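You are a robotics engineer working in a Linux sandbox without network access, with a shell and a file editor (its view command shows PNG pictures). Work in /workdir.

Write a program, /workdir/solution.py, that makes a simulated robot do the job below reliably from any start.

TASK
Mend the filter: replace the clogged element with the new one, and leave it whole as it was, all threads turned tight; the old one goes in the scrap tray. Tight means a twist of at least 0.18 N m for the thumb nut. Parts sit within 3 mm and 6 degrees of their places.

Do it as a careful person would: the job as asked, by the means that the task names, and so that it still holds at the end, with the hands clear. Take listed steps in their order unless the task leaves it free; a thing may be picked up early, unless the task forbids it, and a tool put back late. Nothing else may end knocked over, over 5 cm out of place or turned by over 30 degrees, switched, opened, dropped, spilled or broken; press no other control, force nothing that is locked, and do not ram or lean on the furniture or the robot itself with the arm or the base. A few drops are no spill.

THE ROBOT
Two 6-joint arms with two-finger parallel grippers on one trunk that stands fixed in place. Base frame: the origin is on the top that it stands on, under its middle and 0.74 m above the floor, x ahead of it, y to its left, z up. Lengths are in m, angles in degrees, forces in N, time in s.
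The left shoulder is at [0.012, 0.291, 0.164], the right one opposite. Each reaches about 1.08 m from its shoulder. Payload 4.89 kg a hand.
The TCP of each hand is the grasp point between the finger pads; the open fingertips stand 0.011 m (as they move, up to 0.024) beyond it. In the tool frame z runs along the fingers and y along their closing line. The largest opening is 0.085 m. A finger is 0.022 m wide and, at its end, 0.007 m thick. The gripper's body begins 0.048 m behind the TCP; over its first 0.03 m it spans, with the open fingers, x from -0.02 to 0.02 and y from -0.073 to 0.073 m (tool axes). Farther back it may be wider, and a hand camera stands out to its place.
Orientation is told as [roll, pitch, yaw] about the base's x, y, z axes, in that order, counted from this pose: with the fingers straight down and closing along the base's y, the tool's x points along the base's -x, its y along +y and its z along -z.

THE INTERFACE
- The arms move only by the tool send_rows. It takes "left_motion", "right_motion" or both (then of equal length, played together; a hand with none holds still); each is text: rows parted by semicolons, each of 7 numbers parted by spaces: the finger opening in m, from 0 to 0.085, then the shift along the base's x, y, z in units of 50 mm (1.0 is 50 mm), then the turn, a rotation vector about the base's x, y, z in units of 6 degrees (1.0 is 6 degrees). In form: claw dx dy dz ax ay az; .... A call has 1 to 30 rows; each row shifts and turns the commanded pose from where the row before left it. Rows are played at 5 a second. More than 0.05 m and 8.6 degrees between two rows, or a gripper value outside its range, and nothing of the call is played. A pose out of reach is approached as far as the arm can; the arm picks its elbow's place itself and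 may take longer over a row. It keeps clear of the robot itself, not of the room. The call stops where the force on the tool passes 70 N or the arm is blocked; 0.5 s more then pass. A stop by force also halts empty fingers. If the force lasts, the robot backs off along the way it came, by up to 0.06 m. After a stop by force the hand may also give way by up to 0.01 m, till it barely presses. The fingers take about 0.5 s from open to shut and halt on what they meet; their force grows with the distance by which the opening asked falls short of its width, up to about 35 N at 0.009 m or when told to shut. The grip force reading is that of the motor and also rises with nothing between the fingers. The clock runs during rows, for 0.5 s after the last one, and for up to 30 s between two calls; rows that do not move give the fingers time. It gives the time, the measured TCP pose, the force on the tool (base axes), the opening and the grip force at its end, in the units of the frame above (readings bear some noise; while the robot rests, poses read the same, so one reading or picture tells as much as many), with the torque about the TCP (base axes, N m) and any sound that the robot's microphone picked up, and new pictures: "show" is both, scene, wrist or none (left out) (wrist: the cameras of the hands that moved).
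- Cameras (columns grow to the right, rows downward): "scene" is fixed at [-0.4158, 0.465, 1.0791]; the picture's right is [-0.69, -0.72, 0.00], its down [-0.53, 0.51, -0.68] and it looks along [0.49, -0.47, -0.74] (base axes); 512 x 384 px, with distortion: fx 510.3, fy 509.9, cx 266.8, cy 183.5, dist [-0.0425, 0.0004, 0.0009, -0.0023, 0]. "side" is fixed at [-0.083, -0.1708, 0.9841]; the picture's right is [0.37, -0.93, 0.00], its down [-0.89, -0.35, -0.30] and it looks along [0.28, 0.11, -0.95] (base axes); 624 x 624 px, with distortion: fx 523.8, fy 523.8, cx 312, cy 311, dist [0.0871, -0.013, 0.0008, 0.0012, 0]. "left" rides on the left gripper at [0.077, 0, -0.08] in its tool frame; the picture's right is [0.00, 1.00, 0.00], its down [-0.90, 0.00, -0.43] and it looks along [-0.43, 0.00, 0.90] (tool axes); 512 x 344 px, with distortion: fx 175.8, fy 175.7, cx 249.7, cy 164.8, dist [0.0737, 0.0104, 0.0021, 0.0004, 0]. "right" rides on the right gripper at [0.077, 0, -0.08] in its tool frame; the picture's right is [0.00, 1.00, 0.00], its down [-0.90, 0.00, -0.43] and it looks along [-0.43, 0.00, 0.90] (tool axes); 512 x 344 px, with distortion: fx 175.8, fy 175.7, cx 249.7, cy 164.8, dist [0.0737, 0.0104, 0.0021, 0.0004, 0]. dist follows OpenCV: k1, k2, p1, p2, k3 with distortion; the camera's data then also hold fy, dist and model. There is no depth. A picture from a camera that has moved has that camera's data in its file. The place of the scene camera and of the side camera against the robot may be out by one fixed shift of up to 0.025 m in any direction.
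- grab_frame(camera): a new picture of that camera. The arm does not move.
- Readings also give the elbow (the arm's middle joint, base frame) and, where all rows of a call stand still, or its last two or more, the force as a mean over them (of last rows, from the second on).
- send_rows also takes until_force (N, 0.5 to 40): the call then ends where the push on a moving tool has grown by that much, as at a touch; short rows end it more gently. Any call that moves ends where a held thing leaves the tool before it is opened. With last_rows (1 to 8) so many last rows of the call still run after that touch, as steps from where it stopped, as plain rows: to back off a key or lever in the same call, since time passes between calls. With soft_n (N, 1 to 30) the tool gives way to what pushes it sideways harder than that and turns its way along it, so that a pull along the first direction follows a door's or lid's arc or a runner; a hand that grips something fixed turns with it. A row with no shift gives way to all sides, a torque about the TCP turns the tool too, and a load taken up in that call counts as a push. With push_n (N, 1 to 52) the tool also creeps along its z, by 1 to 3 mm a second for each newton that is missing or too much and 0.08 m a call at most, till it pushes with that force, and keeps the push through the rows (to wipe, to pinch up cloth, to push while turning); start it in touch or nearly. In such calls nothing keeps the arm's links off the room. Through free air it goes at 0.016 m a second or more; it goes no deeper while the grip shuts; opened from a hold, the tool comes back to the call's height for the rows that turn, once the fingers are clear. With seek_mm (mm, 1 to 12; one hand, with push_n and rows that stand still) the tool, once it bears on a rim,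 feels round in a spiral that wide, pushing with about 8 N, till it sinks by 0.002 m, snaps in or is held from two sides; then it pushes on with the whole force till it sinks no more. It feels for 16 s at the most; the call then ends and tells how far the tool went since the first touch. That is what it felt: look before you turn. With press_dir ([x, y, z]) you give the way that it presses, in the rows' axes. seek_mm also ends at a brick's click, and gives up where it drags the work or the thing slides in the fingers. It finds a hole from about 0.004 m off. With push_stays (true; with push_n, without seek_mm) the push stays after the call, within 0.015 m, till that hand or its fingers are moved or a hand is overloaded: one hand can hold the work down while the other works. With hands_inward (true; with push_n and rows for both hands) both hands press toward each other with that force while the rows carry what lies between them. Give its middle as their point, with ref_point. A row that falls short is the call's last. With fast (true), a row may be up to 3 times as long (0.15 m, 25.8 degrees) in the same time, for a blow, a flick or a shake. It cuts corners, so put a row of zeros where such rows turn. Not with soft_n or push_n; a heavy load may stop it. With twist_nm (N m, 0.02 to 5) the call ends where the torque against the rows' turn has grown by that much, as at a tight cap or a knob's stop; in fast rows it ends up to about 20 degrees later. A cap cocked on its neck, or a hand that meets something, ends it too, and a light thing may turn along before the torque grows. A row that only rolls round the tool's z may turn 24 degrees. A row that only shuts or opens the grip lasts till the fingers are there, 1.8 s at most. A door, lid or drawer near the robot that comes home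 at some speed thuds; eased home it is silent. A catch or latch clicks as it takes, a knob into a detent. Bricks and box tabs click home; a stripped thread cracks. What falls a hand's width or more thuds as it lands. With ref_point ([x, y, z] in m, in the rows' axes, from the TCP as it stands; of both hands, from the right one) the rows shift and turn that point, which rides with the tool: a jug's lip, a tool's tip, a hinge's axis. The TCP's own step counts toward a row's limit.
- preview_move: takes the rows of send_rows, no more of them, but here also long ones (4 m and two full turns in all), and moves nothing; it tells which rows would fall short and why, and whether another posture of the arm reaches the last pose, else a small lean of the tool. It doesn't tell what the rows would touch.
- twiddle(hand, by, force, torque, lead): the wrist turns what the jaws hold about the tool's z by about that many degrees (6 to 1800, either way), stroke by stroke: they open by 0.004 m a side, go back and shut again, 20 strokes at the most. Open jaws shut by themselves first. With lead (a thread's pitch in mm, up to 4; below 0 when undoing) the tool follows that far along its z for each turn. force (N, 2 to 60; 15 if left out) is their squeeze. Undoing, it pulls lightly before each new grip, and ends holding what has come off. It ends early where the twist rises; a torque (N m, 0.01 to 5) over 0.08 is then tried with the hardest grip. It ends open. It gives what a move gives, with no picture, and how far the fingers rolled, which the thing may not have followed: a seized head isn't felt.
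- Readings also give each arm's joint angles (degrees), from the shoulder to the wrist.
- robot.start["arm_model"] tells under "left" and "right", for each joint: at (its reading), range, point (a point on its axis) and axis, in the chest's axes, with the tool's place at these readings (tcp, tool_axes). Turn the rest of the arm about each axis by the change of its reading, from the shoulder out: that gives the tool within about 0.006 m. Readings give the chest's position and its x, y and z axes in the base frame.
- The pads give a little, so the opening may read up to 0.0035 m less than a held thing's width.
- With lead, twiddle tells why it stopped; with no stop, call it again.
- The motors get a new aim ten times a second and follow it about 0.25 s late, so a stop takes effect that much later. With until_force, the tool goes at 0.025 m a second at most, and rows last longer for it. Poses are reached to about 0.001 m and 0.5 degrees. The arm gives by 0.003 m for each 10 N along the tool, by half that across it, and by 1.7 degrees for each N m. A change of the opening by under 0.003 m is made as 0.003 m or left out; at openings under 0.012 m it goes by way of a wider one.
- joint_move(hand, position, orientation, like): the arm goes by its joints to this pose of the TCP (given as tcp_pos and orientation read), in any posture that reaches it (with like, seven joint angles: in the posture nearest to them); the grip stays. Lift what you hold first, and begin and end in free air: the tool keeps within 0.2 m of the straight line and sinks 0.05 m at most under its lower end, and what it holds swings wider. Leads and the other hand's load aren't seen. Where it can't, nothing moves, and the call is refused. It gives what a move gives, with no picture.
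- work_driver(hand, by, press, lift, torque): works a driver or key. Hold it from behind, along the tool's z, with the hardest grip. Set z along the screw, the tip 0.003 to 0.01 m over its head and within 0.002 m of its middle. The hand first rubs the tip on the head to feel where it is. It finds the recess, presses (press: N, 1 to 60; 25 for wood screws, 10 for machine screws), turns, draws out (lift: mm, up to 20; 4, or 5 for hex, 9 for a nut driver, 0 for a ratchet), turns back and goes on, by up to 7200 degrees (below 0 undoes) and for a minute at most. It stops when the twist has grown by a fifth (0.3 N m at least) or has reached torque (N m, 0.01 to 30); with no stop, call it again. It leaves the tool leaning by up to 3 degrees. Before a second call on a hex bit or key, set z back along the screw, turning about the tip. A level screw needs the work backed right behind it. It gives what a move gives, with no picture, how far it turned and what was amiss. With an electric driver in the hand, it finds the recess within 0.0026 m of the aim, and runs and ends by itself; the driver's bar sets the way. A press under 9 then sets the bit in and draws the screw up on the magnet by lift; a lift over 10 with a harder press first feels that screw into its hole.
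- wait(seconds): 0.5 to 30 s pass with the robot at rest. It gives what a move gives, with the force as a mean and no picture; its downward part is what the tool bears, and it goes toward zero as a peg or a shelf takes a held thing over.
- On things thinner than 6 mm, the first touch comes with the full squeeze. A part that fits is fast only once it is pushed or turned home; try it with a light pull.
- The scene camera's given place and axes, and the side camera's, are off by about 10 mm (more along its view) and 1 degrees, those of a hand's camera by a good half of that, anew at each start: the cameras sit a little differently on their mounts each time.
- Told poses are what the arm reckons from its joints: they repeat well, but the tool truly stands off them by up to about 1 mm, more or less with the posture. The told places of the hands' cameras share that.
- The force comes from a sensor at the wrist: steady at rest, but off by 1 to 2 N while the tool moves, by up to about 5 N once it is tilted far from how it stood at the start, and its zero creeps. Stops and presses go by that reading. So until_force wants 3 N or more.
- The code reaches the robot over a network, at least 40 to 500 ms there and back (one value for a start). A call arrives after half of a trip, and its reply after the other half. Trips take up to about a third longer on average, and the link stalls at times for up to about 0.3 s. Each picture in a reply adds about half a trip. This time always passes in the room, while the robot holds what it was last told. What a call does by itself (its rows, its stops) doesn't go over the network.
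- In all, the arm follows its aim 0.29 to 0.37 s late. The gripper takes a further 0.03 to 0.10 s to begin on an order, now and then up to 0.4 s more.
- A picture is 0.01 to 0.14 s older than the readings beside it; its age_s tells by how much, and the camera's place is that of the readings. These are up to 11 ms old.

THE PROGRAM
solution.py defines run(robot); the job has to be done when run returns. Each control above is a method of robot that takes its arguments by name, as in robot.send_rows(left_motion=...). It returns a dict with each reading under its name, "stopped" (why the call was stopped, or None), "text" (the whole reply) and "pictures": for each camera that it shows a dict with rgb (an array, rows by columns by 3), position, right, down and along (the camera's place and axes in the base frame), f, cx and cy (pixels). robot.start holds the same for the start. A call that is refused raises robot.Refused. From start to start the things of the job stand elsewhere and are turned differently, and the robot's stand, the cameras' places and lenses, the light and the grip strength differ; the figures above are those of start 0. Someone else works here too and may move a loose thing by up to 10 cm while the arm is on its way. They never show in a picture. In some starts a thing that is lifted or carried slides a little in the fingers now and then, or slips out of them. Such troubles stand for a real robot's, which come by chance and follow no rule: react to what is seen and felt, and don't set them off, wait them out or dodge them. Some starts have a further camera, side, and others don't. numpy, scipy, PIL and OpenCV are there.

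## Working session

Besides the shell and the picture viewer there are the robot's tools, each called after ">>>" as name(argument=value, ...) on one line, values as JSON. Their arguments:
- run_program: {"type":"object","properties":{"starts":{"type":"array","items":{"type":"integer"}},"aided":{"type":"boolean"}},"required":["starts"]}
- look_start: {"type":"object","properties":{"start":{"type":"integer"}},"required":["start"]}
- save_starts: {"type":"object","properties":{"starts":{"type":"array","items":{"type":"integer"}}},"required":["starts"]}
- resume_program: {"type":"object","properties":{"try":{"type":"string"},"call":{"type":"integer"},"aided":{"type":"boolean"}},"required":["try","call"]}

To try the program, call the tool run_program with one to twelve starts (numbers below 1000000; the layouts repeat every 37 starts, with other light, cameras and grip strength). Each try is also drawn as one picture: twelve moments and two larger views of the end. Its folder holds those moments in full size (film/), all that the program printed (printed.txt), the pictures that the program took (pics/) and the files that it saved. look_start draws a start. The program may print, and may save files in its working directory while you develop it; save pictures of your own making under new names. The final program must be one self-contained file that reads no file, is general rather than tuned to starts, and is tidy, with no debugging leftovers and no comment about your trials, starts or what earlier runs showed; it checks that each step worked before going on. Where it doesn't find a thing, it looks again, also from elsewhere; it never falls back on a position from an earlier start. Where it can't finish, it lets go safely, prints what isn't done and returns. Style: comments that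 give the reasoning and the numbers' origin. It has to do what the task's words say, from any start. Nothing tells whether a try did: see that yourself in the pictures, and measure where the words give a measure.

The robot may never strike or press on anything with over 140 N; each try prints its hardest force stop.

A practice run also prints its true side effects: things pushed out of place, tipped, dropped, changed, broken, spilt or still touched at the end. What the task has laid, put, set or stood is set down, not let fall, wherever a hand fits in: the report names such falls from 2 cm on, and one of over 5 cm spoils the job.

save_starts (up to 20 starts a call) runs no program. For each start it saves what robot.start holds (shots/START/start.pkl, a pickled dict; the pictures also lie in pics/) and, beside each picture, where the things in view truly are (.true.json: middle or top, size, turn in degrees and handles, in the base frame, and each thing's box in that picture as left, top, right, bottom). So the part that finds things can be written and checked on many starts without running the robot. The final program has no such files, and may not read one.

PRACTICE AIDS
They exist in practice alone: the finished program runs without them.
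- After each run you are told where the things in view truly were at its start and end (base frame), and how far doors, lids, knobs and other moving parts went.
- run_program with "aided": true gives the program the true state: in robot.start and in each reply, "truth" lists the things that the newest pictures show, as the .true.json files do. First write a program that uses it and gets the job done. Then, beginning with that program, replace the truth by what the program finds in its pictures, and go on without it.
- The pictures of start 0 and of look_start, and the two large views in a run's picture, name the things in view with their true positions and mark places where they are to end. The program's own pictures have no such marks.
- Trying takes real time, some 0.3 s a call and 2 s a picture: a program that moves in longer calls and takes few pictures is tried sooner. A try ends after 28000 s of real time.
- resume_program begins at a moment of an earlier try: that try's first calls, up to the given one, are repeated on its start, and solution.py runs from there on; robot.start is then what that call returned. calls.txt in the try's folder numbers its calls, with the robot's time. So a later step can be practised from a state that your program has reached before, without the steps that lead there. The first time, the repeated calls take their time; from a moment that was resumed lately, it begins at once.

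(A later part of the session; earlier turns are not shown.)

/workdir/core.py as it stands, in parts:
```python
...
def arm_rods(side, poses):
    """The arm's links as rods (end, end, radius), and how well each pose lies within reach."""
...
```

>>> run_program(starts=[146,147,148,149,150,151,152,153,154,155,156,157])

```text
start 146: the program ran to its end; ended at 586 s after 310 calls; force stops 0; side effects: none; picture: runs/034_start146/film.png
truly, at the start (base frame, m): new element middle [0.17, 0.144, 0.024], turned -133.0 degrees; spring seat middle [0.145, -0.01, 0.086], turned -90.0 degrees; filter bowl middle [0.145, -0.01, 0.064], turned -90.0 degrees; thumb nut middle [0.145, -0.01, 0.104], turned -90.0 degrees; clogged element middle [0.145, -0.01, 0.056], turned -90.0 degrees; scrap tray top [0.088, -0.19, 0.004], turned -95.0 degrees; light switch rocker middle [0.534, 0.2, 0.453], turned to 7.0 degrees (shut -7.0, open 7.0); filter leaflet middle [0.392, 0.061, 0.133], turned -86.0 degrees
truly, at the end (base frame, m): new element middle [0.146, -0.01, 0.056], turned -173.0 degrees; spring seat middle [0.145, -0.009, 0.086], turned -90.0 degrees; filter bowl middle [0.144, -0.009, 0.064], turned -10.0 degrees; thumb nut middle [0.145, -0.01, 0.104], turned -171.0 degrees; clogged element middle [0.088, -0.181, 0.028], turned -89.0 degrees; scrap tray top [0.088, -0.19, 0.004], turned -95.0 degrees; scrap tray middle [0.088, -0.19, 0.013], turned -95.0 degrees; filter leaflet middle [0.392, 0.061, 0.133], turned -86.0 degrees
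truly, parts that move: light switch rocker turns from -7 (shut) to 7 (open) degrees: 7 at the start, 7 to 7 on the way, 7 at the end
Done: the filter is whole, its nut is tight and the old element is in the tray.

start 147: the program ran to its end; ended at 677 s after 331 calls; force stops 0; side effects: none; picture: runs/034_start147/film.png
truly, at the start (base frame, m): new element middle [0.015, 0.112, 0.024], turned 41.0 degrees; spring seat middle [0.145, 0.09, 0.086], turned -90.0 degrees; filter bowl middle [0.145, 0.09, 0.064], turned -90.0 degrees; thumb nut middle [0.145, 0.09, 0.104], turned -90.0 degrees; clogged element middle [0.145, 0.09, 0.056], turned -90.0 degrees; scrap tray top [0.058, -0.149, 0.004], turned -104.0 degrees; light switch rocker middle [0.534, 0.3, 0.453], turned to 7.0 degrees (shut -7.0, open 7.0); filter leaflet middle [0.397, 0.148, 0.133], turned -97.0 degrees
truly, at the end (base frame, m): new element middle [0.145, 0.09, 0.056], turned 31.0 degrees; spring seat middle [0.144, 0.09, 0.086], turned -90.0 degrees; filter bowl middle [0.145, 0.09, 0.064], turned -89.0 degrees; thumb nut middle [0.145, 0.09, 0.104], turned -48.0 degrees; clogged element middle [0.045, -0.17, 0.028], turned -91.0 degrees; scrap tray top [0.058, -0.149, 0.004], turned -104.0 degrees; filter leaflet middle [0.397, 0.148, 0.133], turned -97.0 degrees; light switch rocker middle [0.534, 0.3, 0.453], turned to 7.0 degrees (shut -7.0, open 7.0)
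truly, parts that move: light switch rocker turns from -7 (shut) to 7 (open) degrees: 7 at the start, 7 to 7 on the way, 7 at the end
Trying again: the bowl does not stand where it should.
Done: the filter is whole, its nut is tight and the old element is in the tray.

start 148: the program ran to its end; ended at 634 s after 318 calls; force stops 0; side effects: none; picture: runs/034_start148/film.png
truly, at the start (base frame, m): new element middle [0.076, 0.121, 0.024], turned -176.0 degrees; filter bowl middle [0.145, -0.01, 0.064], turned -90.0 degrees; thumb nut middle [0.145, -0.01, 0.104], turned -90.0 degrees; clogged element middle [0.145, -0.01, 0.056], turned -90.0 degrees; scrap tray top [0.07, -0.176, 0.004], turned -112.0 degrees; light switch rocker middle [0.533, 0.2, 0.453], turned to 7.0 degrees (shut -7.0, open 7.0); filter leaflet middle [0.389, -0.018, 0.133], turned -84.0 degrees
truly, at the end (base frame, m): new element middle [0.145, -0.01, 0.056], turned -176.0 degrees; filter bowl middle [0.145, -0.009, 0.064], turned -90.0 degrees; thumb nut middle [0.145, -0.01, 0.104], turned -49.0 degrees; clogged element middle [0.074, -0.171, 0.028], turned -90.0 degrees; scrap tray top [0.07, -0.176, 0.004], turned -112.0 degrees; light switch rocker middle [0.533, 0.2, 0.453], turned to 7.0 degrees (shut -7.0, open 7.0); filter leaflet middle [0.389, -0.018, 0.133], turned -84.0 degrees
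truly, parts that move: light switch rocker turns from -7 (shut) to 7 (open) degrees: 7 at the start, 7 to 7 on the way, 7 at the end
Done: the filter is whole, its nut is tight and the old element is in the tray.

start 149: the program ran to its end; ended at 714 s after 359 calls; force stops 0; side effects: none; picture: runs/034_start149/film.png
truly, at the start (base frame, m): new element middle [0.055, 0.171, 0.024], turned -44.0 degrees; filter bowl middle [0.095, 0.04, 0.064], turned -88.0 degrees; thumb nut middle [0.095, 0.04, 0.104], turned -88.0 degrees; clogged element middle [0.095, 0.04, 0.056], turned -90.0 degrees; scrap tray top [0.195, -0.222, 0.004], turned -92.0 degrees; light switch rocker middle [0.484, 0.25, 0.453], turned to 7.0 degrees (shut -7.0, open 7.0); scrap tray middle [0.195, -0.222, 0.013], turned -92.0 degrees; filter leaflet middle [0.228, 0.126, 0.136], turned -83.0 degrees; grease tin middle [0.205, -0.585, 0.012], turned -90.0 degrees
truly, at the end (base frame, m): new element middle [0.096, 0.04, 0.056], turned -33.0 degrees; spring seat middle [0.062, 0.221, 0.006], turned 20.0 degrees; filter bowl middle [0.037, -0.176, 0.032], turned -88.0 degrees; thumb nut middle [0.095, -0.116, 0.008], turned -92.0 degrees; clogged element middle [0.195, -0.22, 0.028], turned -178.0 degrees; scrap tray top [0.195, -0.222, 0.004], turned -92.0 degrees; filter leaflet middle [0.228, 0.126, 0.136], turned -83.0 degrees; light switch rocker middle [0.484, 0.25, 0.453], turned to 7.0 degrees (shut -7.0, open 7.0)
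truly, parts that move: light switch rocker turns from -7 (shut) to 7 (open) degrees: 7 at the start, 7 to 7 on the way, 7 at the end; brown box lid flap turns from 90 (shut) to 0 (open) degrees: 0 at the start, 0 to 0 on the way, 0 at the end
Trying again: the spring seat does not stand where it should.
Trying again: the left arm did not get where it was sent: it fell short.
Trying again: the left arm did not get where it was sent: it fell short.
Trying again: the left arm did not get where it was sent: it fell short.
Trying again: the left arm did not get where it was sent: it fell short.
Trying again: the left arm did not get where it was sent: it fell short.
Stopped: the left arm did not get where it was sent: it fell short. Not done: fit the spring seat, fit the bowl, fit the thumb nut.

start 150: the program ran to its end; ended at 575 s after 322 calls; force stops 0; side effects: none; picture: runs/034_start150/film.png
truly, at the start (base frame, m): new element middle [0.046, 0.08, 0.024], turned -176.0 degrees; spring seat middle [0.145, -0.01, 0.086], turned -90.0 degrees; filter bowl middle [0.145, -0.01, 0.064], turned -90.0 degrees; thumb nut middle [0.145, -0.01, 0.104], turned -90.0 degrees; clogged element middle [0.145, -0.01, 0.056], turned -90.0 degrees; scrap tray top [0.074, -0.191, 0.004], turned -117.0 degrees; light switch rocker middle [0.534, 0.2, 0.453], turned to 7.0 degrees (shut -7.0, open 7.0); filter leaflet middle [0.353, -0.075, 0.133], turned -89.0 degrees
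truly, at the end (base frame, m): new element middle [0.145, -0.01, 0.056], turned 154.0 degrees; spring seat middle [0.146, -0.01, 0.086], turned -100.0 degrees; filter bowl middle [0.146, -0.01, 0.064], turned -90.0 degrees; thumb nut middle [0.145, -0.01, 0.104], turned -119.0 degrees; clogged element middle [0.081, -0.182, 0.028], turned -91.0 degrees; scrap tray top [0.074, -0.191, 0.004], turned -117.0 degrees; light switch rocker middle [0.534, 0.2, 0.453], turned to 7.0 degrees (shut -7.0, open 7.0); filter leaflet middle [0.353, -0.075, 0.133], turned -89.0 degrees
truly, parts that move: light switch rocker turns from -7 (shut) to 7 (open) degrees: 7 at the start, 7 to 7 on the way, 7 at the end
Done: the filter is whole, its nut is tight and the old element is in the tray.

start 151: the program ran to its end; ended at 795 s after 469 calls; force stops 0; side effects: none; picture: runs/034_start151/film.png
truly, at the start (base frame, m): new element middle [0.063, 0.189, 0.024], turned 6.0 degrees; filter bowl middle [0.095, 0.04, 0.064], turned -90.0 degrees; thumb nut middle [0.095, 0.04, 0.104], turned -90.0 degrees; clogged element middle [0.095, 0.04, 0.056], turned -90.0 degrees; scrap tray top [0.024, -0.23, 0.004], turned -52.0 degrees; light switch rocker middle [0.484, 0.25, 0.453], turned to 7.0 degrees (shut -7.0, open 7.0); filter leaflet middle [0.338, 0.096, 0.133], turned -96.0 degrees
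truly, at the end (base frame, m): new element middle [0.095, 0.04, 0.056], turned 116.0 degrees; spring seat middle [0.095, 0.04, 0.086], turned -63.0 degrees; filter bowl middle [0.096, 0.04, 0.064], turned -80.0 degrees; thumb nut middle [0.095, 0.04, 0.104], turned 178.0 degrees; clogged element middle [0.026, -0.227, 0.028], turned -90.0 degrees; scrap tray top [0.024, -0.23, 0.004], turned -52.0 degrees; light switch rocker middle [0.484, 0.25, 0.453], turned to 7.0 degrees (shut -7.0, open 7.0); filter leaflet middle [0.338, 0.096, 0.133], turned -96.0 degrees
truly, parts that move: light switch rocker turns from -7 (shut) to 7 (open) degrees: 7 at the start, 7 to 7 on the way, 7 at the end; brown box lid flap turns from 90 (shut) to 0 (open) degrees: 0 at the start, 0 to 0 on the way, 0 at the end
   ! 505.5 [134.4, -20.9, 75.2] stopped in row 5 (left hand): the held thing left the tool; the commanded pose is now the measured one
Trying again: the spring seat has left the fingers.
Done: the filter is whole, its nut is tight and the old element is in the tray.

start 152: the program ran to its end; ended at 707 s after 338 calls; force stops 0; side effects: none; picture: runs/034_start152/film.png
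truly, at the start (base frame, m): new element middle [0.139, 0.092, 0.024], turned 84.0 degrees; spring seat middle [0.145, -0.01, 0.086], turned -90.0 degrees; filter bowl middle [0.145, -0.01, 0.064], turned -90.0 degrees; thumb nut middle [0.145, -0.01, 0.104], turned -90.0 degrees; clogged element middle [0.145, -0.01, 0.056], turned -90.0 degrees; scrap tray top [0.063, -0.189, 0.004], turned -105.0 degrees; light switch rocker middle [0.533, 0.2, 0.453], turned to 7.0 degrees (shut -7.0, open 7.0); filter leaflet middle [0.398, -0.123, 0.133], turned -96.0 degrees
truly, at the end (base frame, m): new element middle [0.145, -0.01, 0.056], turned 44.0 degrees; spring seat middle [0.146, -0.01, 0.086], turned -89.0 degrees; filter bowl middle [0.146, -0.01, 0.064], turned -90.0 degrees; thumb nut middle [0.145, -0.01, 0.104], turned -53.0 degrees; clogged element middle [0.071, -0.186, 0.028], turned -91.0 degrees; scrap tray top [0.063, -0.189, 0.004], turned -105.0 degrees; light switch rocker middle [0.533, 0.2, 0.453], turned to 7.0 degrees (shut -7.0, open 7.0)
truly, parts that move: light switch rocker turns from -7 (shut) to 7 (open) degrees: 7 at the start, 7 to 7 on the way, 7 at the end
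Trying again: the bowl does not stand where it should.
Done: the filter is whole, its nut is tight and the old element is in the tray.

start 153: the program ran to its end; ended at 540 s after 318 calls; force stops 0; side effects: none; picture: runs/034_start153/film.png
truly, at the start (base frame, m): new element middle [0.066, 0.075, 0.024], turned 98.0 degrees; spring seat middle [0.145, -0.01, 0.086], turned -90.0 degrees; filter bowl middle [0.145, -0.01, 0.064], turned -90.0 degrees; thumb nut middle [0.145, -0.01, 0.104], turned -90.0 degrees; clogged element middle [0.145, -0.01, 0.056], turned -90.0 degrees; scrap tray top [0.141, -0.16, 0.004], turned -74.0 degrees; filter leaflet middle [0.355, -0.014, 0.133], turned -92.0 degrees
truly, at the end (base frame, m): new element middle [0.145, -0.01, 0.056], turned 88.0 degrees; spring seat middle [0.146, -0.01, 0.086], turned -89.0 degrees; filter bowl middle [0.146, -0.01, 0.064], turned -90.0 degrees; thumb nut middle [0.145, -0.01, 0.104], turned -127.0 degrees; clogged element middle [0.141, -0.157, 0.028], turned -90.0 degrees; scrap tray top [0.141, -0.16, 0.004], turned -74.0 degrees; filter leaflet middle [0.355, -0.014, 0.133], turned -92.0 degrees
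Done: the filter is whole, its nut is tight and the old element is in the tray.

start 154: the program ran to its end; ended at 680 s after 347 calls; force stops 0; side effects: pressed on wally- with the arm or base; picture: runs/034_start154/film.png
truly, at the start (base frame, m): new element middle [0.188, -0.173, 0.024], turned -34.0 degrees; spring seat middle [0.105, -0.04, 0.086], turned 90.0 degrees; filter bowl middle [0.105, -0.04, 0.064], turned 90.0 degrees; thumb nut middle [0.105, -0.04, 0.104], turned 90.0 degrees; clogged element middle [0.105, -0.04, 0.056], turned 90.0 degrees; scrap tray top [0.09, 0.153, 0.004], turned 97.0 degrees
truly, at the end (base frame, m): new element middle [0.105, -0.04, 0.056], turned -75.0 degrees; spring seat middle [0.105, -0.041, 0.086], turned 93.0 degrees; filter bowl middle [0.011, -0.116, 0.032], turned 124.0 degrees; thumb nut middle [0.193, -0.032, 0.008], turned 114.0 degrees; clogged element middle [0.096, 0.149, 0.028], turned 140.0 degrees; scrap tray top [0.09, 0.153, 0.004], turned 97.0 degrees; filter leaflet middle [-0.168, -0.089, 0.133], turned 93.0 degrees
Trying again: the bowl does not stand where it should.
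   ! 536.9 [193.7, -172.2, 359.7] the right upper arm leant on something, up to 37 N hardest press of base, trunk or arm so far: 37 N stops so far: 1 stopped in row 3 (right hand): the arm was blocked (upper arm on something outside); the commanded pose is now the measured one
Trying again: the right arm did not get where it was sent: stopped in row 3 (right hand): the arm was blocked (upper arm on something outside); the commanded pose is now the measured one.
   ! 548.0 [179.9, -176.8, 407.3] the right upper arm leant on something, up to 82 N hardest press of base, trunk or arm so far: 82 N stops so far: 2 stopped in row 3 (right hand): the arm was blocked (upper arm on something outside); the commanded pose is now the measured one
Trying again: the right arm did not get where it was sent: stopped in row 3 (right hand): the arm was blocked (upper arm on something outside); the commanded pose is now the measured one.
   ! 554.9 [196.8, -174.0, 300.8] the right upper arm leant on something, up to 114 N hardest press of base, trunk or arm so far: 109 N stops so far: 3 stopped in row 8 (right hand): the arm was blocked (upper arm on something outside); the commanded pose is now the measured one
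Trying again: the right arm did not get where it was sent: stopped in row 8 (right hand): the arm was blocked (upper arm on something outside); the commanded pose is now the measured one.
   ! 575.4 [208.9, -173.4, 255.4] the right upper arm leant on something, up to 88 N hardest press of base, trunk or arm so far: 109 N stops so far: 4 stopped in row 6 (right hand): the arm was blocked (upper arm on something outside); the commanded pose is now the measured one
Trying again: the right arm did not get where it was sent: stopped in row 6 (right hand): the arm was blocked (upper arm on something outside); the commanded pose is now the measured one.
Trying again: the bowl does not go home.
Stopped: the bowl does not go home. Not done: fit the bowl, fit the thumb nut.
   ! 679.6 [94.7, -163.1, 359.7] the right upper arm leant on something, up to 134 N hardest press of base, trunk or arm so far: 129 N stops so far: 5 stopped in row 11 (right hand): the arm was blocked; the commanded pose is now the measured one

start 155: the program ran to its end; ended at 621 s after 316 calls; force stops 0; side effects: none; picture: runs/034_start155/film.png
truly, at the start (base frame, m): new element middle [0.107, 0.21, 0.024], turned -171.0 degrees; spring seat middle [0.145, -0.01, 0.086], turned -90.0 degrees; filter bowl middle [0.145, -0.01, 0.064], turned -90.0 degrees; thumb nut middle [0.145, -0.01, 0.104], turned -90.0 degrees; clogged element middle [0.145, -0.01, 0.056], turned -90.0 degrees; scrap tray top [0.27, -0.24, 0.004], turned -51.0 degrees; filter leaflet middle [0.352, 0.087, 0.133], turned -91.0 degrees; scrap tray middle [0.27, -0.24, 0.013], turned -51.0 degrees
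truly, at the end (base frame, m): new element middle [0.145, -0.01, 0.056], turned -171.0 degrees; spring seat middle [0.145, -0.009, 0.086], turned -91.0 degrees; filter bowl middle [0.145, -0.009, 0.064], turned -94.0 degrees; thumb nut middle [0.145, -0.01, 0.104], turned -51.0 degrees; clogged element middle [0.268, -0.235, 0.028], turned -90.0 degrees; scrap tray top [0.27, -0.24, 0.004], turned -51.0 degrees; scrap tray middle [0.27, -0.24, 0.013], turned -51.0 degrees; filter leaflet middle [0.352, 0.087, 0.133], turned -91.0 degrees
Done: the filter is whole, its nut is tight and the old element is in the tray.

start 156: the program ran to its end; ended at 578 s after 318 calls; force stops 0; side effects: none; picture: runs/034_start156/film.png
truly, at the start (base frame, m): new element middle [0.122, 0.229, 0.024], turned 145.0 degrees; spring seat middle [0.145, 0.09, 0.086], turned -90.0 degrees; filter bowl middle [0.145, 0.09, 0.064], turned -90.0 degrees; thumb nut middle [0.145, 0.09, 0.104], turned -90.0 degrees; clogged element middle [0.145, 0.09, 0.056], turned -90.0 degrees; light switch rocker middle [0.534, 0.3, 0.453], turned to 7.0 degrees (shut -7.0, open 7.0); grease tin middle [0.255, -0.535, 0.012], turned -90.0 degrees; scrap tray middle [0.113, -0.188, 0.013], turned -121.0 degrees; bolt carton middle [0.17, -0.53, 0.012], turned -95.0 degrees; filter leaflet middle [0.389, 0.098, 0.133], turned -79.0 degrees
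truly, at the end (base frame, m): new element middle [0.145, 0.089, 0.056], turned 146.0 degrees; spring seat middle [0.146, 0.09, 0.086], turned -109.0 degrees; filter bowl middle [0.145, 0.091, 0.064], turned -90.0 degrees; thumb nut middle [0.145, 0.09, 0.104], turned -146.0 degrees; clogged element middle [0.121, -0.185, 0.028], turned -89.0 degrees; scrap tray top [0.113, -0.188, 0.004], turned -121.0 degrees; scrap tray middle [0.113, -0.188, 0.013], turned -121.0 degrees; filter leaflet middle [0.389, 0.098, 0.133], turned -79.0 degrees
truly, parts that move: light switch rocker turns from -7 (shut) to 7 (open) degrees: 7 at the start, 7 to 7 on the way, 7 at the end; brown box lid flap turns from 90 (shut) to 0 (open) degrees: 0 at the start, 0 to 0 on the way, 0 at the end
Done: the filter is whole, its nut is tight and the old element is in the tray.

start 157: the program ran to its end; ended at 666 s after 317 calls; force stops 0; side effects: none; picture: runs/034_start157/film.png
truly, at the start (base frame, m): new element middle [0.161, 0.22, 0.024], turned -84.0 degrees; spring seat middle [0.145, -0.01, 0.086], turned -90.0 degrees; filter bowl middle [0.145, -0.01, 0.064], turned -90.0 degrees; thumb nut middle [0.145, -0.01, 0.104], turned -90.0 degrees; clogged element middle [0.145, -0.01, 0.056], turned -90.0 degrees; scrap tray top [0.05, -0.218, 0.004], turned -76.0 degrees; filter leaflet middle [0.359, -0.04, 0.133], turned -86.0 degrees
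truly, at the end (base frame, m): new element middle [0.145, -0.01, 0.056], turned -84.0 degrees; spring seat middle [0.145, -0.009, 0.086], turned -109.0 degrees; filter bowl middle [0.145, -0.01, 0.064], turned -91.0 degrees; thumb nut middle [0.145, -0.01, 0.104], turned -46.0 degrees; clogged element middle [0.065, -0.177, 0.028], turned -87.0 degrees; scrap tray top [0.05, -0.218, 0.004], turned -76.0 degrees; filter leaflet middle [0.359, -0.04, 0.133], turned -86.0 degrees; scrap tray middle [0.05, -0.218, 0.013], turned -76.0 degrees
Done: the filter is whole, its nut is tight and the old element is in the tray.
```

```bash
cd /workdir; grep -n "" runs/034_start154/log.txt | grep -v "  sight\|  misfit" | awk -F: '$1>0' | sed -n '/MISHAP the bowl does not stand/,$p' | cut -c1-210 | head -70; grep "^survey\|^merit" runs/034_start154/log.txt
```

```text
314:MISHAP the bowl does not stand where it should
315:    l 474.6 [108.2, -165.2, 164.2] [-0.1, 0.2, -140.3] err [-0.2, -0.1, -0.2] F [0.3, 0.2, 0.1] Tz -0.02 op 0.0716 
316:    l 475.8 [108.2, -165.2, 164.2] [-0.1, 0.2, -140.3] err [-0.1, -0.0, -0.1] F [0.4, 0.5, -0.1] Tz -0.01 op 0.0568 
317:  travel [73.0, 64.4] 0.0 64.4 [[108.3, -165.2, 164.3], [108.5, -164.8, 164.3], [108.5, -164.8, 104.5]]
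318:    l 478.9 [108.4, -165.6, 104.5] [-0.2, 0.0, -70.2] err [-0.1, -0.8, -0.0] F [-0.1, 0.1, 0.9] Tz -0.01 op 0.0568 
319:  travel [64.6, 64.4] 0.0 63.2 [[108.5, -165.1, 104.5], [108.5, -164.8, 104.5]]
320:    l 482.2 [108.8, -165.2, 104.5] [-0.3, 0.2, -150.2] err [0.3, -0.4, -0.0] F [0.3, 0.1, 0.0] Tz 0.0 op 0.0568 
321:  travel [64.6, 64.4] 0.0 62.7 [[108.6, -165.0, 104.5], [108.5, -164.8, 104.5]]
322:    l 485.4 [108.7, -165.3, 104.2] [-0.3, 0.0, -230.2] err [0.2, -0.5, -0.3] F [-0.1, 0.4, 0.4] Tz -0.01 op 0.0568 
323:examine bowl [108.5, -164.8] [58.1, -149.3, 40.2] [-0.79  0.1   0.6 ] 0.3
324:  travel [64.6, 104.0] 0.0 64.6 [[108.6, -165.0, 104.4], [108.6, -165.0, 280.0], [160.0, 0.0, 280.0]]
325:    l 489.9 [159.1, 0.0, 279.7] [-0.3, 0.0, -180.0] err [-0.9, 0.0, -0.3] F [0.0, 0.0, -0.1] Tz 0.01 op 0.0568 
326:search bowl left 0 [47.0, -147.0, 33.3] 0.94
327:    l 491.5 [159.3, -0.3, 280.0] [-0.3, 0.1, -180.1] err [-0.3, -0.3, 0.1] F [0.0, 0.0, -0.1] Tz 0.0 op 0.0568 
328:  travel [104.0, 11.0] 0.0 11.0 [[159.6, 0.0, 279.9], [47.0, -147.0, 279.9], [47.0, -147.0, 104.5]]
329:    l 494.9 [46.2, -147.0, 104.6] [-0.2, 0.2, -230.1] err [-0.8, 0.0, 0.1] F [0.3, 0.1, 0.3] Tz 0.01 op 0.0568 
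330:  travel [10.8, 11.0] 0.0 10.8 [[46.7, -147.0, 104.5], [47.0, -147.0, 104.5], [47.0, -147.0, 104.5]]
331:    l 498.4 [46.3, -146.9, 104.7] [0.0, 0.0, -150.2] err [-0.7, 0.1, 0.2] F [0.5, 0.0, 0.3] Tz 0.02 op 0.0568 
332:  travel [10.8, 11.0] 0.0 10.8 [[46.7, -147.0, 104.6], [47.0, -147.0, 104.6], [47.0, -147.0, 104.5]]
333:    l 501.9 [46.5, -147.2, 104.5] [-0.1, 0.3, -70.0] err [-0.5, -0.2, -0.0] F [0.3, 0.0, 0.3] Tz 0.0 op 0.0568 
334:examine bowl [47.0, -147.0] [45.0, -147.9, 31.1] [0.01 0.01 1.  ] 0.88
335:  travel [11.0, 104.0] 0.0 11.0 [[46.8, -147.1, 104.5], [46.8, -147.1, 280.0], [160.0, 0.0, 280.0]]
336:    l 507.9 [160.4, 0.2, 280.2] [-0.2, -0.1, -180.3] err [0.4, 0.2, 0.2] F [0.4, -0.4, -0.1] Tz -0.01 op 0.0568 
337:tray False [-3.8, -1.9] 0.87
338:  travel [104.0, 104.0] 0.0 104.0 [[160.2, 0.1, 280.1], [160.2, 0.1, 360.0], [190.0, 170.0, 360.0]]
339:    l 512.2 [189.9, 170.6, 359.7] [0.0, 0.1, -90.1] err [-0.1, 0.6, -0.3] F [0.3, -0.4, 0.4] Tz -0.02 op 0.0568 
340:    l 520.0 [59.8, 870.1, 500.0] [-0.2, 0.2, 53.6] err [-0.2, 0.1, 0.0] F [0.2, 0.4, -0.3] Tz -0.01 op 0.0568 
341:    r 527.9 [190.1, -169.8, 360.1] [-0.3, -0.2, 90.2] err [0.1, 0.2, 0.1] F [-0.1, 0.0, -0.3] Tz -0.01 op 0.0559 
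342:    r 529.9 [190.3, -169.8, 360.1] [-0.2, -0.2, 90.2] err [0.3, 0.1, 0.1] F [0.1, 0.5, -0.4] Tz -0.01 op 0.0712 
343:  travel [37.8, 14.7] 384.1 11.3 [[190.0, -169.9, 360.0], [110.0, -200.0, 360.0], [45.0, -147.9, 360.0], [45.0, -147.9, 114.5]]
344:    r 536.9 [193.7, -172.2, 359.7] [-0.1, -0.1, 92.9] err [148.7, -24.3, 245.2] F [-0.8, 0.2, -0.7] Tz -0.01 op 0.0712  the right upper arm leant on something, up to 37 N hardest press of base, trunk or arm
345:MISHAP the right arm did not get where it was sent: stopped in row 3 (right hand): the arm was blocked (upper arm on something outside); the commanded pose is now the measured one
346:    r 539.5 [193.4, -172.6, 409.4] [-0.1, -0.1, 92.8] err [-0.3, -0.4, -0.3] F [-0.3, -0.1, -1.3] Tz -0.02 op 0.0712  hardest press of base, trunk or arm so far: 37 N stops so far: 1
347:    r 540.6 [193.4, -172.6, 409.4] [-0.1, -0.1, 92.8] err [-0.2, -0.2, -0.2] F [-0.1, -0.1, -1.0] Tz -0.03 op 0.0559  hardest press of base, trunk or arm so far: 37 N stops so far: 1
348:  travel [39.7, 14.7] 384.1 11.3 [[193.6, -172.4, 409.6], [110.0, -200.0, 409.6], [45.0, -147.9, 409.6], [45.0, -147.9, 104.5]]
349:    r 548.0 [179.9, -176.8, 407.3] [0.0, 0.0, 91.2] err [134.9, -28.9, 302.8] F [0.7, 0.1, 0.8] Tz 0.02 op 0.0559  the right upper arm leant on something, up to 82 N hardest press of base, trunk or arm so f
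350:MISHAP the right arm did not get where it was sent: stopped in row 3 (right hand): the arm was blocked (upper arm on something outside); the commanded pose is now the measured one
351:    r 550.6 [182.3, -176.0, 456.7] [0.0, -0.1, 91.5] err [2.4, 0.8, -0.6] F [-0.3, 0.5, -1.2] Tz -0.01 op 0.0559  hardest press of base, trunk or arm so far: 82 N stops so far: 2
352:    r 551.5 [182.3, -176.0, 456.7] [0.0, -0.1, 91.5] err [0.6, 0.5, -0.4] F [-0.3, 0.4, -1.3] Tz -0.01 op 0.0559  hardest press of base, trunk or arm so far: 82 N stops so far: 2
353:  travel [38.2, 38.2] 0.0 38.2 [[181.7, -176.5, 457.1], [182.3, -176.0, 457.1], [182.3, -176.0, 104.5]]
354:    r 554.9 [196.8, -174.0, 300.8] [1.1, 1.3, 69.8] err [14.5, 2.0, 196.3] F [-0.6, 0.2, -0.1] Tz -0.02 op 0.0559  the right upper arm leant on something, up to 114 N hardest press of base, trunk or arm so 
355:MISHAP the right arm did not get where it was sent: stopped in row 8 (right hand): the arm was blocked (upper arm on something outside); the commanded pose is now the measured one
356:    r 557.4 [196.8, -174.0, 350.9] [-0.1, -0.1, 69.9] err [0.0, 0.0, 0.1] F [-0.5, 0.2, -0.6] Tz -0.01 op 0.0559  hardest press of base, trunk or arm so far: 109 N stops so far: 3
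357:    r 558.4 [196.7, -174.0, 350.9] [-0.1, -0.1, 69.9] err [-0.1, 0.0, 0.1] F [-0.4, 0.2, -0.8] Tz 0.0 op 0.0559  hardest press of base, trunk or arm so far: 109 N stops so far: 3
358:  travel [41.2, 41.2] 0.0 41.2 [[196.8, -174.0, 350.8], [196.8, -174.0, 350.8], [196.8, -174.0, 104.5]]
359:    r 561.0 [196.8, -174.7, 104.2] [0.0, 0.0, 69.9] err [0.0, -0.7, -0.3] F [-0.4, -0.2, -0.1] Tz 0.0 op 0.0559  the right upper arm leant on something, up to 7 N hardest press of base, trunk or arm so far:
360:  travel [41.3, 41.2] 0.0 41.2 [[196.8, -174.3, 104.4], [196.8, -174.3, 104.5], [196.8, -174.0, 104.5]]
361:    r 564.0 [196.9, -174.6, 104.7] [0.0, 0.0, 130.1] err [0.1, -0.6, 0.2] F [-0.1, -0.3, -0.6] Tz 0.0 op 0.0559  hardest press of base, trunk or arm so far: 109 N stops so far: 3
362:  travel [41.3, 41.2] 0.0 41.2 [[196.8, -174.2, 104.6], [196.8, -174.0, 104.6], [196.8, -174.0, 104.5]]
363:    r 567.2 [196.7, -174.5, 104.4] [0.2, 0.1, 199.9] err [-0.1, -0.5, -0.1] F [-0.5, -0.1, -0.4] Tz 0.02 op 0.0559  hardest press of base, trunk or arm so far: 109 N stops so far: 3
364:examine bowl [196.8, -174.0] [201.5, -149.0, 34.8] [ 0.01 -0.97 -0.23] 0.04
365:  travel [41.3, 11.5] 116.3 11.2 [[196.8, -174.2, 104.5], [196.8, -174.2, 280.0], [210.0, -100.0, 280.0], [160.0, 0.0, 280.0]]
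366:    r 575.4 [208.9, -173.4, 255.4] [0.3, 0.0, 199.9] err [48.9, -173.4, -24.6] F [-0.7, 0.0, -0.6] Tz 0.0 op 0.0559  the right upper arm leant on something, up to 88 N hardest press of base, trunk or arm so
367:MISHAP the right arm did not get where it was sent: stopped in row 6 (right hand): the arm was blocked (upper arm on something outside); the commanded pose is now the measured one
368:    r 578.0 [208.5, -173.8, 305.6] [-0.2, -0.1, 199.9] err [-0.4, -0.4, 0.2] F [-0.5, -0.5, -0.5] Tz -0.01 op 0.0559  hardest press of base, trunk or arm so far: 109 N stops so far: 4
369:    r 578.9 [208.5, -173.8, 305.6] [-0.2, -0.1, 199.9] err [-0.2, -0.2, 0.1] F [-0.6, -0.5, -0.6] Tz -0.01 op 0.0559  hardest press of base, trunk or arm so far: 109 N stops so far: 4
370:  travel [44.0, 44.1] 0.0 44.0 [[208.7, -173.6, 305.5], [208.5, -173.8, 305.5], [208.5, -173.8, 104.5]]
371:    r 581.3 [208.6, -174.3, 104.5] [-0.1, -0.1, 199.9] err [0.1, -0.5, -0.0] F [-0.5, 0.0, -0.1] Tz 0.0 op 0.0559  hardest press of base, trunk or arm so far: 109 N stops so far: 4
372:  travel [44.2, 44.1] 0.0 44.1 [[208.5, -174.0, 104.5], [208.5, -173.8, 104.5]]
373:    r 584.1 [209.3, -173.6, 104.5] [0.1, -0.2, 140.1] err [0.8, 0.2, -0.0] F [-0.5, -0.1, 0.0] Tz 0.01 op 0.0559  hardest press of base, trunk or arm so far: 109 N stops so far: 4
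374:  travel [44.1, 44.1] 0.0 44.1 [[208.8, -173.7, 104.5], [208.5, -173.8, 104.5]]
375:    r 587.2 [209.4, -173.6, 104.3] [-0.1, -0.1, 69.9] err [0.9, 0.2, -0.2] F [-0.6, 0.2, -0.2] Tz 0.01 op 0.0559  hardest press of base, trunk or arm so far: 109 N stops so far: 4
376:examine bowl [208.5, -173.8] [175.4, -175.1, 36.8] [ 0.79 -0.6  -0.16] 0.05
377:  travel [44.1, 11.5] 116.3 11.2 [[208.9, -173.7, 104.4], [208.9, -173.7, 280.0], [210.0, -100.0, 280.0], [160.0, 0.0, 280.0]]
378:    r 597.7 [160.3, -0.7, 279.5] [-0.2, 0.1, 180.0] err [0.3, -0.7, -0.5] F [-0.4, 0.3, -0.2] Tz 0.01 op 0.0559  hardest press of base, trunk or arm so far: 109 N stops so far: 4
379:search bowl right 0 [44.9, -142.6, 33.2] 0.88
380:    r 599.4 [160.4, -0.8, 279.7] [-0.2, 0.1, 179.9] err [0.3, -0.5, -0.1] F [-0.4, 0.1, -0.3] Tz 0.01 op 0.0559  hardest press of base, trunk or arm so far: 109 N stops so far: 4
381:  travel [11.5, 15.2] 76.2 11.5 [[160.1, -0.3, 279.8], [160.1, -0.3, 288.1], [110.0, 200.0, 288.1], [44.9, -142.6, 288.1], [44.9, -142.6, 104.5]]
382:    r 606.1 [44.6, -142.5, 104.6] [0.2, -0.2, 230.1] err [-0.3, 0.1, 0.1] F [-0.5, 0.3, -0.2] Tz 0.02 op 0.0559  hardest press of base, trunk or arm so far: 109 N stops so far: 4
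383:  travel [15.2, 15.2] 0.0 15.2 [[44.8, -142.5, 104.5], [44.9, -142.6, 104.5], [44.9, -142.6, 104.5]]
survey [-6.90e-02 -8.40e-02  1.82e+02] [ 0.109 -0.041 10.   ] [  0.095   0.15  -85.   ] [ 0.192 -0.174  0.   ] [0.32 0.48 0.81 0.91]
merit left 3 [64.3, 51.3]
merit right 3 [32.2, 47.6]
```

View /workdir/runs/034_start154/film.png

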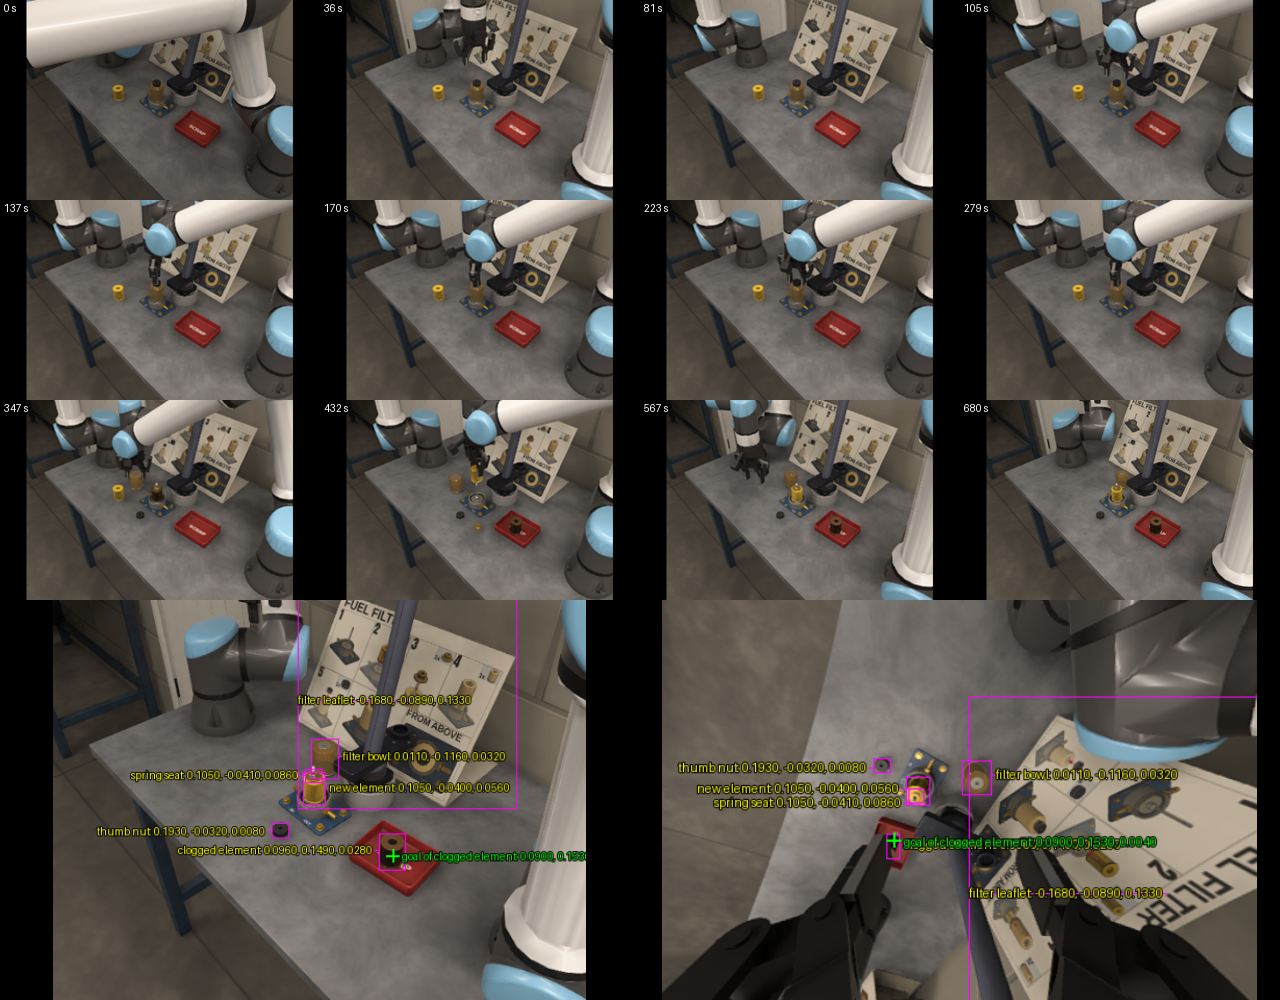

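```bash
cd /workdir; cat > /tmp/w.py <<'EOF'
import sys; sys.path.insert(0,'/workdir')
import os; os.chdir('/tmp')
from core import *
def back(side,p):
    rods,w=arm_rods(side,np.array([p],float))
    return [round(float(min(a[0,0],b[0,0])-r),3) for a,b,r in rods[2:5]], rods[3][0][0].round(3), rods[3][1][0].round(3)
for p in [[.1937,-.1722,.3597,0,0,92.9],[.1799,-.1768,.4073,0,0,91.2],[.1968,-.174,.3008,0,0,69.8],[.1968,-.174,.25,0,0,69.8],[.1968,-.174,.2,0,0,69.8],[.1968,-.174,.1042,0,0,69.8],[.2089,-.1734,.2554,0,0,199.9],[.0947,-.1631,.3597,0,0,90],[.19,-.17,.36,0,0,90],[.16,0,.28,0,0,180],[.16,-.14,.28,0,0,180],[.045,-.1425,.1046,0,0,230]]:
    print(p,back(-1,p))
EOF
python3 /tmp/w.py; grep "^    r" runs/034_start154/log.txt | head -22 | cut -c1-110; tail -32 runs/034_start154/log.txt | cut -c1-170; ls runs | grep -E "start(6|17|43|54|117|128)$"; ls shots | tr '\n' ' '
```

```text
[0.1937, -0.1722, 0.3597, 0, 0, 92.9] ([-0.264, -0.277, -0.18], array([-0.148, -0.532,  0.518]), array([-0.219, -0.423,  0.518]))
[0.1799, -0.1768, 0.4073, 0, 0, 91.2] ([-0.263, -0.276, -0.177], array([-0.145, -0.535,  0.519]), array([-0.218, -0.427,  0.519]))
[0.1968, -0.174, 0.3008, 0, 0, 69.8] ([-0.271, -0.284, -0.188], array([-0.156, -0.534,  0.512]), array([-0.226, -0.424,  0.512]))
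[0.1968, -0.174, 0.25, 0, 0, 69.8] ([-0.272, -0.284, -0.189], array([-0.157, -0.534,  0.512]), array([-0.226, -0.425,  0.512]))
[0.1968, -0.174, 0.2, 0, 0, 69.8] ([-0.266, -0.279, -0.183], array([-0.151, -0.531,  0.517]), array([-0.221, -0.421,  0.517]))
[0.1968, -0.174, 0.1042, 0, 0, 69.8] ([-0.227, -0.24, -0.144], array([-0.112, -0.506,  0.544]), array([-0.182, -0.396,  0.544]))
[0.2089, -0.1734, 0.2554, 0, 0, 199.9] ([-0.266, -0.278, -0.185], array([-0.153, -0.525,  0.517]), array([-0.22 , -0.414,  0.517]))
[0.0947, -0.1631, 0.3597, 0, 0, 90] ([-0.261, -0.276, -0.144], array([-0.117, -0.608,  0.502]), array([-0.218, -0.526,  0.502]))
[0.19, -0.17, 0.36, 0, 0, 90] ([-0.264, -0.277, -0.178], array([-0.146, -0.535,  0.518]), array([-0.219, -0.428,  0.518]))
[0.16, 0, 0.28, 0, 0, 180] ([-0.15, -0.166, -0.023], array([ 0.003, -0.475,  0.582]), array([-0.108, -0.407,  0.582]))
[0.16, -0.14, 0.28, 0, 0, 180] ([-0.251, -0.266, -0.147], array([-0.118, -0.562,  0.524]), array([-0.208, -0.467,  0.524]))
[0.045, -0.1425, 0.1046, 0, 0, 230] ([-0.202, -0.219, -0.069], array([-0.044, -0.589,  0.54 ]), array([-0.161, -0.533,  0.54 ]))
    r 13.3 [190.7, -170.5, 359.4] [0.2, 0.0, 170.2] err [0.7, -0.5, -0.6] F [0.3, -0.1, -0.7] Tz 0.0 op 0.0852
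    r 15.4 [190.7, -169.6, 359.7] [-0.1, 0.2, 90.0] err [0.7, 0.4, -0.3] F [0.6, 0.4, -0.5] Tz 0.0 op 0.0852 
    r 26.7 [190.7, -169.6, 359.6] [-0.1, 0.2, 90.1] err [0.4, 0.2, -0.3] F [0.2, 0.3, -0.3] Tz -0.01 op 0.0559
    r 35.9 [109.2, -40.4, 211.1] [0.1, 0.2, 70.2] err [0.0, 0.3, -0.1] F [0.0, 0.2, 0.1] Tz 0.03 op 0.0559 
    r 41.5 [109.3, -40.4, 210.9] [-0.1, -0.1, 229.9] err [0.1, 0.3, -0.3] F [-0.4, -0.2, -0.3] Tz 0.03 op 0.05
    r 42.7 [109.3, -40.4, 210.8] [-0.1, -0.1, 229.8] err [0.1, 0.2, -0.3] F [-0.3, -0.1, 0.2] Tz 0.03 op 0.055
    r 44.3 [109.3, -40.3, 151.3] [-0.1, -0.1, 229.8] err [0.1, 0.4, 0.1] F [0.0, 0.1, 0.0] Tz -0.01 op 0.0559 
    r 47.7 [109.2, -40.5, 151.1] [0.0, 0.0, 149.9] err [0.0, 0.2, -0.1] F [0.2, 0.1, 0.0] Tz 0.0 op 0.0559 
    r 51.2 [109.2, -40.7, 150.8] [0.0, -0.2, 70.2] err [0.0, -0.0, -0.4] F [0.3, -0.1, -0.1] Tz 0.0 op 0.0559 
    r 57.2 [159.7, 0.0, 279.7] [0.1, 0.0, 180.0] err [-0.3, 0.0, -0.3] F [-0.4, -0.2, -0.3] Tz 0.0 op 0.0559 
    r 59.9 [159.8, 140.1, 280.0] [0.2, -0.1, 179.9] err [-0.2, 0.1, 0.0] F [0.0, 0.2, -0.2] Tz 0.01 op 0.0559 
    r 68.7 [189.3, -140.0, 279.7] [0.1, 0.0, 179.9] err [-0.7, 0.0, -0.3] F [-0.3, 0.3, -0.3] Tz 0.0 op 0.0559
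    r 72.9 [189.8, -170.2, 360.2] [-0.1, 0.2, 90.1] err [-0.2, -0.2, 0.2] F [0.0, 0.2, -0.6] Tz 0.0 op 0.0559 
    r 81.7 [60.9, -869.6, 500.2] [-0.1, 0.0, -53.9] err [0.9, 0.4, 0.2] F [0.5, 0.0, -0.6] Tz 0.0 op 0.0559 
    r 527.9 [190.1, -169.8, 360.1] [-0.3, -0.2, 90.2] err [0.1, 0.2, 0.1] F [-0.1, 0.0, -0.3] Tz -0.01 op 0.05
    r 529.9 [190.3, -169.8, 360.1] [-0.2, -0.2, 90.2] err [0.3, 0.1, 0.1] F [0.1, 0.5, -0.4] Tz -0.01 op 0.071
    r 536.9 [193.7, -172.2, 359.7] [-0.1, -0.1, 92.9] err [148.7, -24.3, 245.2] F [-0.8, 0.2, -0.7] Tz -0.01 o
    r 539.5 [193.4, -172.6, 409.4] [-0.1, -0.1, 92.8] err [-0.3, -0.4, -0.3] F [-0.3, -0.1, -1.3] Tz -0.02 op 
    r 540.6 [193.4, -172.6, 409.4] [-0.1, -0.1, 92.8] err [-0.2, -0.2, -0.2] F [-0.1, -0.1, -1.0] Tz -0.03 op 
    r 548.0 [179.9, -176.8, 407.3] [0.0, 0.0, 91.2] err [134.9, -28.9, 302.8] F [0.7, 0.1, 0.8] Tz 0.02 op 0.0
    r 550.6 [182.3, -176.0, 456.7] [0.0, -0.1, 91.5] err [2.4, 0.8, -0.6] F [-0.3, 0.5, -1.2] Tz -0.01 op 0.05
    r 551.5 [182.3, -176.0, 456.7] [0.0, -0.1, 91.5] err [0.6, 0.5, -0.4] F [-0.3, 0.4, -1.3] Tz -0.01 op 0.05
    r 612.9 [45.5, -142.1, 104.6] [0.2, 0.0, 70.1] err [0.6, 0.5, 0.1] F [-0.4, 0.3, -0.2] Tz -0.02 op 0.0559  hardest press of base, trunk or arm so far: 109 N stops so 
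examine bowl [44.9, -142.6] [45.3, -145.9, 30.3] [-0.01 -0.04  1.  ] 0.71
  travel [15.2, 11.5] 65.7 11.5 [[45.1, -142.4, 104.5], [45.1, -142.4, 280.0], [110.0, 200.0, 280.0], [160.0, 0.0, 280.0]]
    r 622.2 [159.6, -0.1, 280.3] [0.0, 0.2, 180.1] err [-0.4, -0.1, 0.3] F [-0.9, 1.0, -0.5] Tz -0.01 op 0.0559  hardest press of base, trunk or arm so far: 109 N stops s
tray False [0.1, -2.1] 0.87
    r 624.0 [159.6, -0.1, 280.1] [0.0, 0.2, 180.1] err [-0.2, -0.1, -0.0] F [-0.9, 0.8, -0.5] Tz -0.01 op 0.0712  hardest press of base, trunk or arm so far: 109 N stops 
  travel [11.5, 14.8] 65.8 11.5 [[159.8, -0.0, 280.1], [110.0, 200.0, 280.1], [45.3, -145.9, 280.1], [45.3, -145.9, 114.5]]
    r 630.7 [44.6, -146.3, 114.8] [0.1, -0.1, 139.9] err [-0.7, -0.4, 0.3] F [-0.5, 0.2, 0.0] Tz 0.04 op 0.0712  hardest press of base, trunk or arm so far: 109 N stops s
sight bowl [45.4, -147.0] [0.1, -1.1] 0.66
    r 631.9 [45.0, -147.6, 91.5] [0.1, -0.1, 139.9] err [-0.4, -0.6, 0.5] F [-0.6, -0.1, -0.3] Tz 0.01 op 0.0712  hardest press of base, trunk or arm so far: 109 N stops 
    r 635.8 [45.5, -147.1, 60.3] [0.0, -0.1, 139.9] err [0.1, -0.1, -0.7] F [-0.4, 0.2, -0.2] Tz -0.01 op 0.0712 {'until_force': 6} hardest press of base, trunk or arm so
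    r 637.6 [45.5, -147.1, 60.6] [0.0, -0.1, 139.9] err [0.1, -0.0, -0.1] F [-0.4, 0.2, -0.3] Tz 0.01 op 0.0529  hardest press of base, trunk or arm so far: 109 N stops s
    r 639.1 [45.1, -147.3, 75.1] [0.0, -0.1, 139.9] err [-0.3, -0.2, -0.6] F [-0.6, 0.3, -1.4] Tz -0.02 op 0.0529 {'until_force': 15} hardest press of base, trunk or arm 
  travel [14.5, 13.8] 0.0 13.8 [[45.3, -147.2, 75.5], [45.3, -147.2, 77.6], [50.7, -137.4, 94.2], [56.1, -127.7, 94.2], [61.5, -117.9, 108.8], [66.9, -108.1, 108.8], [72.
    r 643.1 [105.3, -39.3, 184.2] [0.0, -0.1, 139.9] err [0.5, 0.6, 0.2] F [-0.9, -0.1, -1.1] Tz -0.01 op 0.0529  hardest press of base, trunk or arm so far: 109 N stops 
    r 648.5 [105.1, -39.1, 102.0] [-0.1, -0.1, 139.9] err [0.3, 0.8, 14.0] F [-1.0, 0.7, 0.1] Tz 0.0 op 0.0529 {'until_force': 4} hardest press of base, trunk or arm so f
on stud bowl 9.0 [0.3, 0.8]
    r 652.8 [106.0, -40.5, 102.1] [-0.1, -0.5, 140.1] err [0.9, -1.4, 0.1] F [-0.9, 1.2, 0.0] Tz 0.0 op 0.0529 {'push_n': 6, 'seek_mm': 4} the right tool went since the f
sought bowl 9.1 [1.2, -0.6]
    r 657.0 [105.0, -40.2, 101.6] [-0.3, 0.0, 140.0] err [0.2, -0.3, -0.5] F [0.3, -1.6, 5.3] Tz 0.0 op 0.0529 {'push_n': 4} hardest press of base, trunk or arm so far: 1
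wiggled bowl 8.6 [0.2, -0.3]
MISHAP the bowl does not go home
    r 661.3 [104.4, -40.1, 182.2] [0.3, -0.1, 140.0] err [-0.4, -0.2, -1.8] F [-0.6, 0.2, -1.2] Tz -0.03 op 0.0529 {'until_force': 15} hardest press of base, trunk or arm
  travel [13.9, 15.0] 0.0 13.8 [[104.6, -40.0, 182.8], [67.6, -70.4, 182.8], [58.3, -78.0, 178.1], [49.0, -85.6, 128.1], [39.8, -93.2, 94.8], [30.5, -100.8, 94.8], [21.3,
    r 664.7 [11.6, -115.4, 74.4] [0.2, 0.3, 129.9] err [-0.4, 0.6, -1.6] F [-0.5, 0.3, -1.1] Tz -0.02 op 0.0529  hardest press of base, trunk or arm so far: 109 N stops s
    r 666.4 [11.5, -115.4, 69.9] [0.2, 0.3, 129.9] err [-0.5, 0.6, 16.9] F [-0.8, 0.3, 0.1] Tz 0.02 op 0.0529 {'until_force': 4} hardest press of base, trunk or arm so fa
stand bowl True 8.9
    r 667.5 [11.5, -115.5, 69.9] [0.2, 0.3, 129.9] err [0.0, -0.1, 0.0] F [-0.9, 0.1, -0.5] Tz 0.01 op 0.0707  hardest press of base, trunk or arm so far: 109 N stops so 
    r 669.3 [11.5, -115.8, 119.9] [0.1, -0.3, 129.9] err [0.0, -0.4, 0.0] F [-0.9, 0.2, -0.9] Tz -0.03 op 0.0707  hardest press of base, trunk or arm so far: 109 N stops 
    r 670.4 [12.0, -115.7, 139.9] [0.1, -0.3, 129.9] err [0.5, -0.1, 0.0] F [-0.9, 0.3, -1.1] Tz -0.02 op 0.0707  hardest press of base, trunk or arm so far: 109 N stops 
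  travel [28.3, 37.8] 1072.5 11.3 [[11.7, -115.6, 139.9], [11.7, -115.6, 360.0], [160.0, -200.0, 360.0], [190.0, -170.0, 360.0]]
    r 679.6 [94.7, -163.1, 359.7] [0.3, -0.5, 119.5] err [-95.3, 6.9, -0.3] F [-0.5, 0.4, -0.4] Tz 0.0 op 0.0707  the right upper arm leant on something, up to 134 N hard
011_start6
016_start43
017_start54
021_start117
026_start128
027_start6
0 1 10 11 12 13 14 15 16 17 18 19 2 20 21 22 23 24 25 26 27 28 29 3 30 31 32 33 34 35 36 4 5 6 7 8 9 
```

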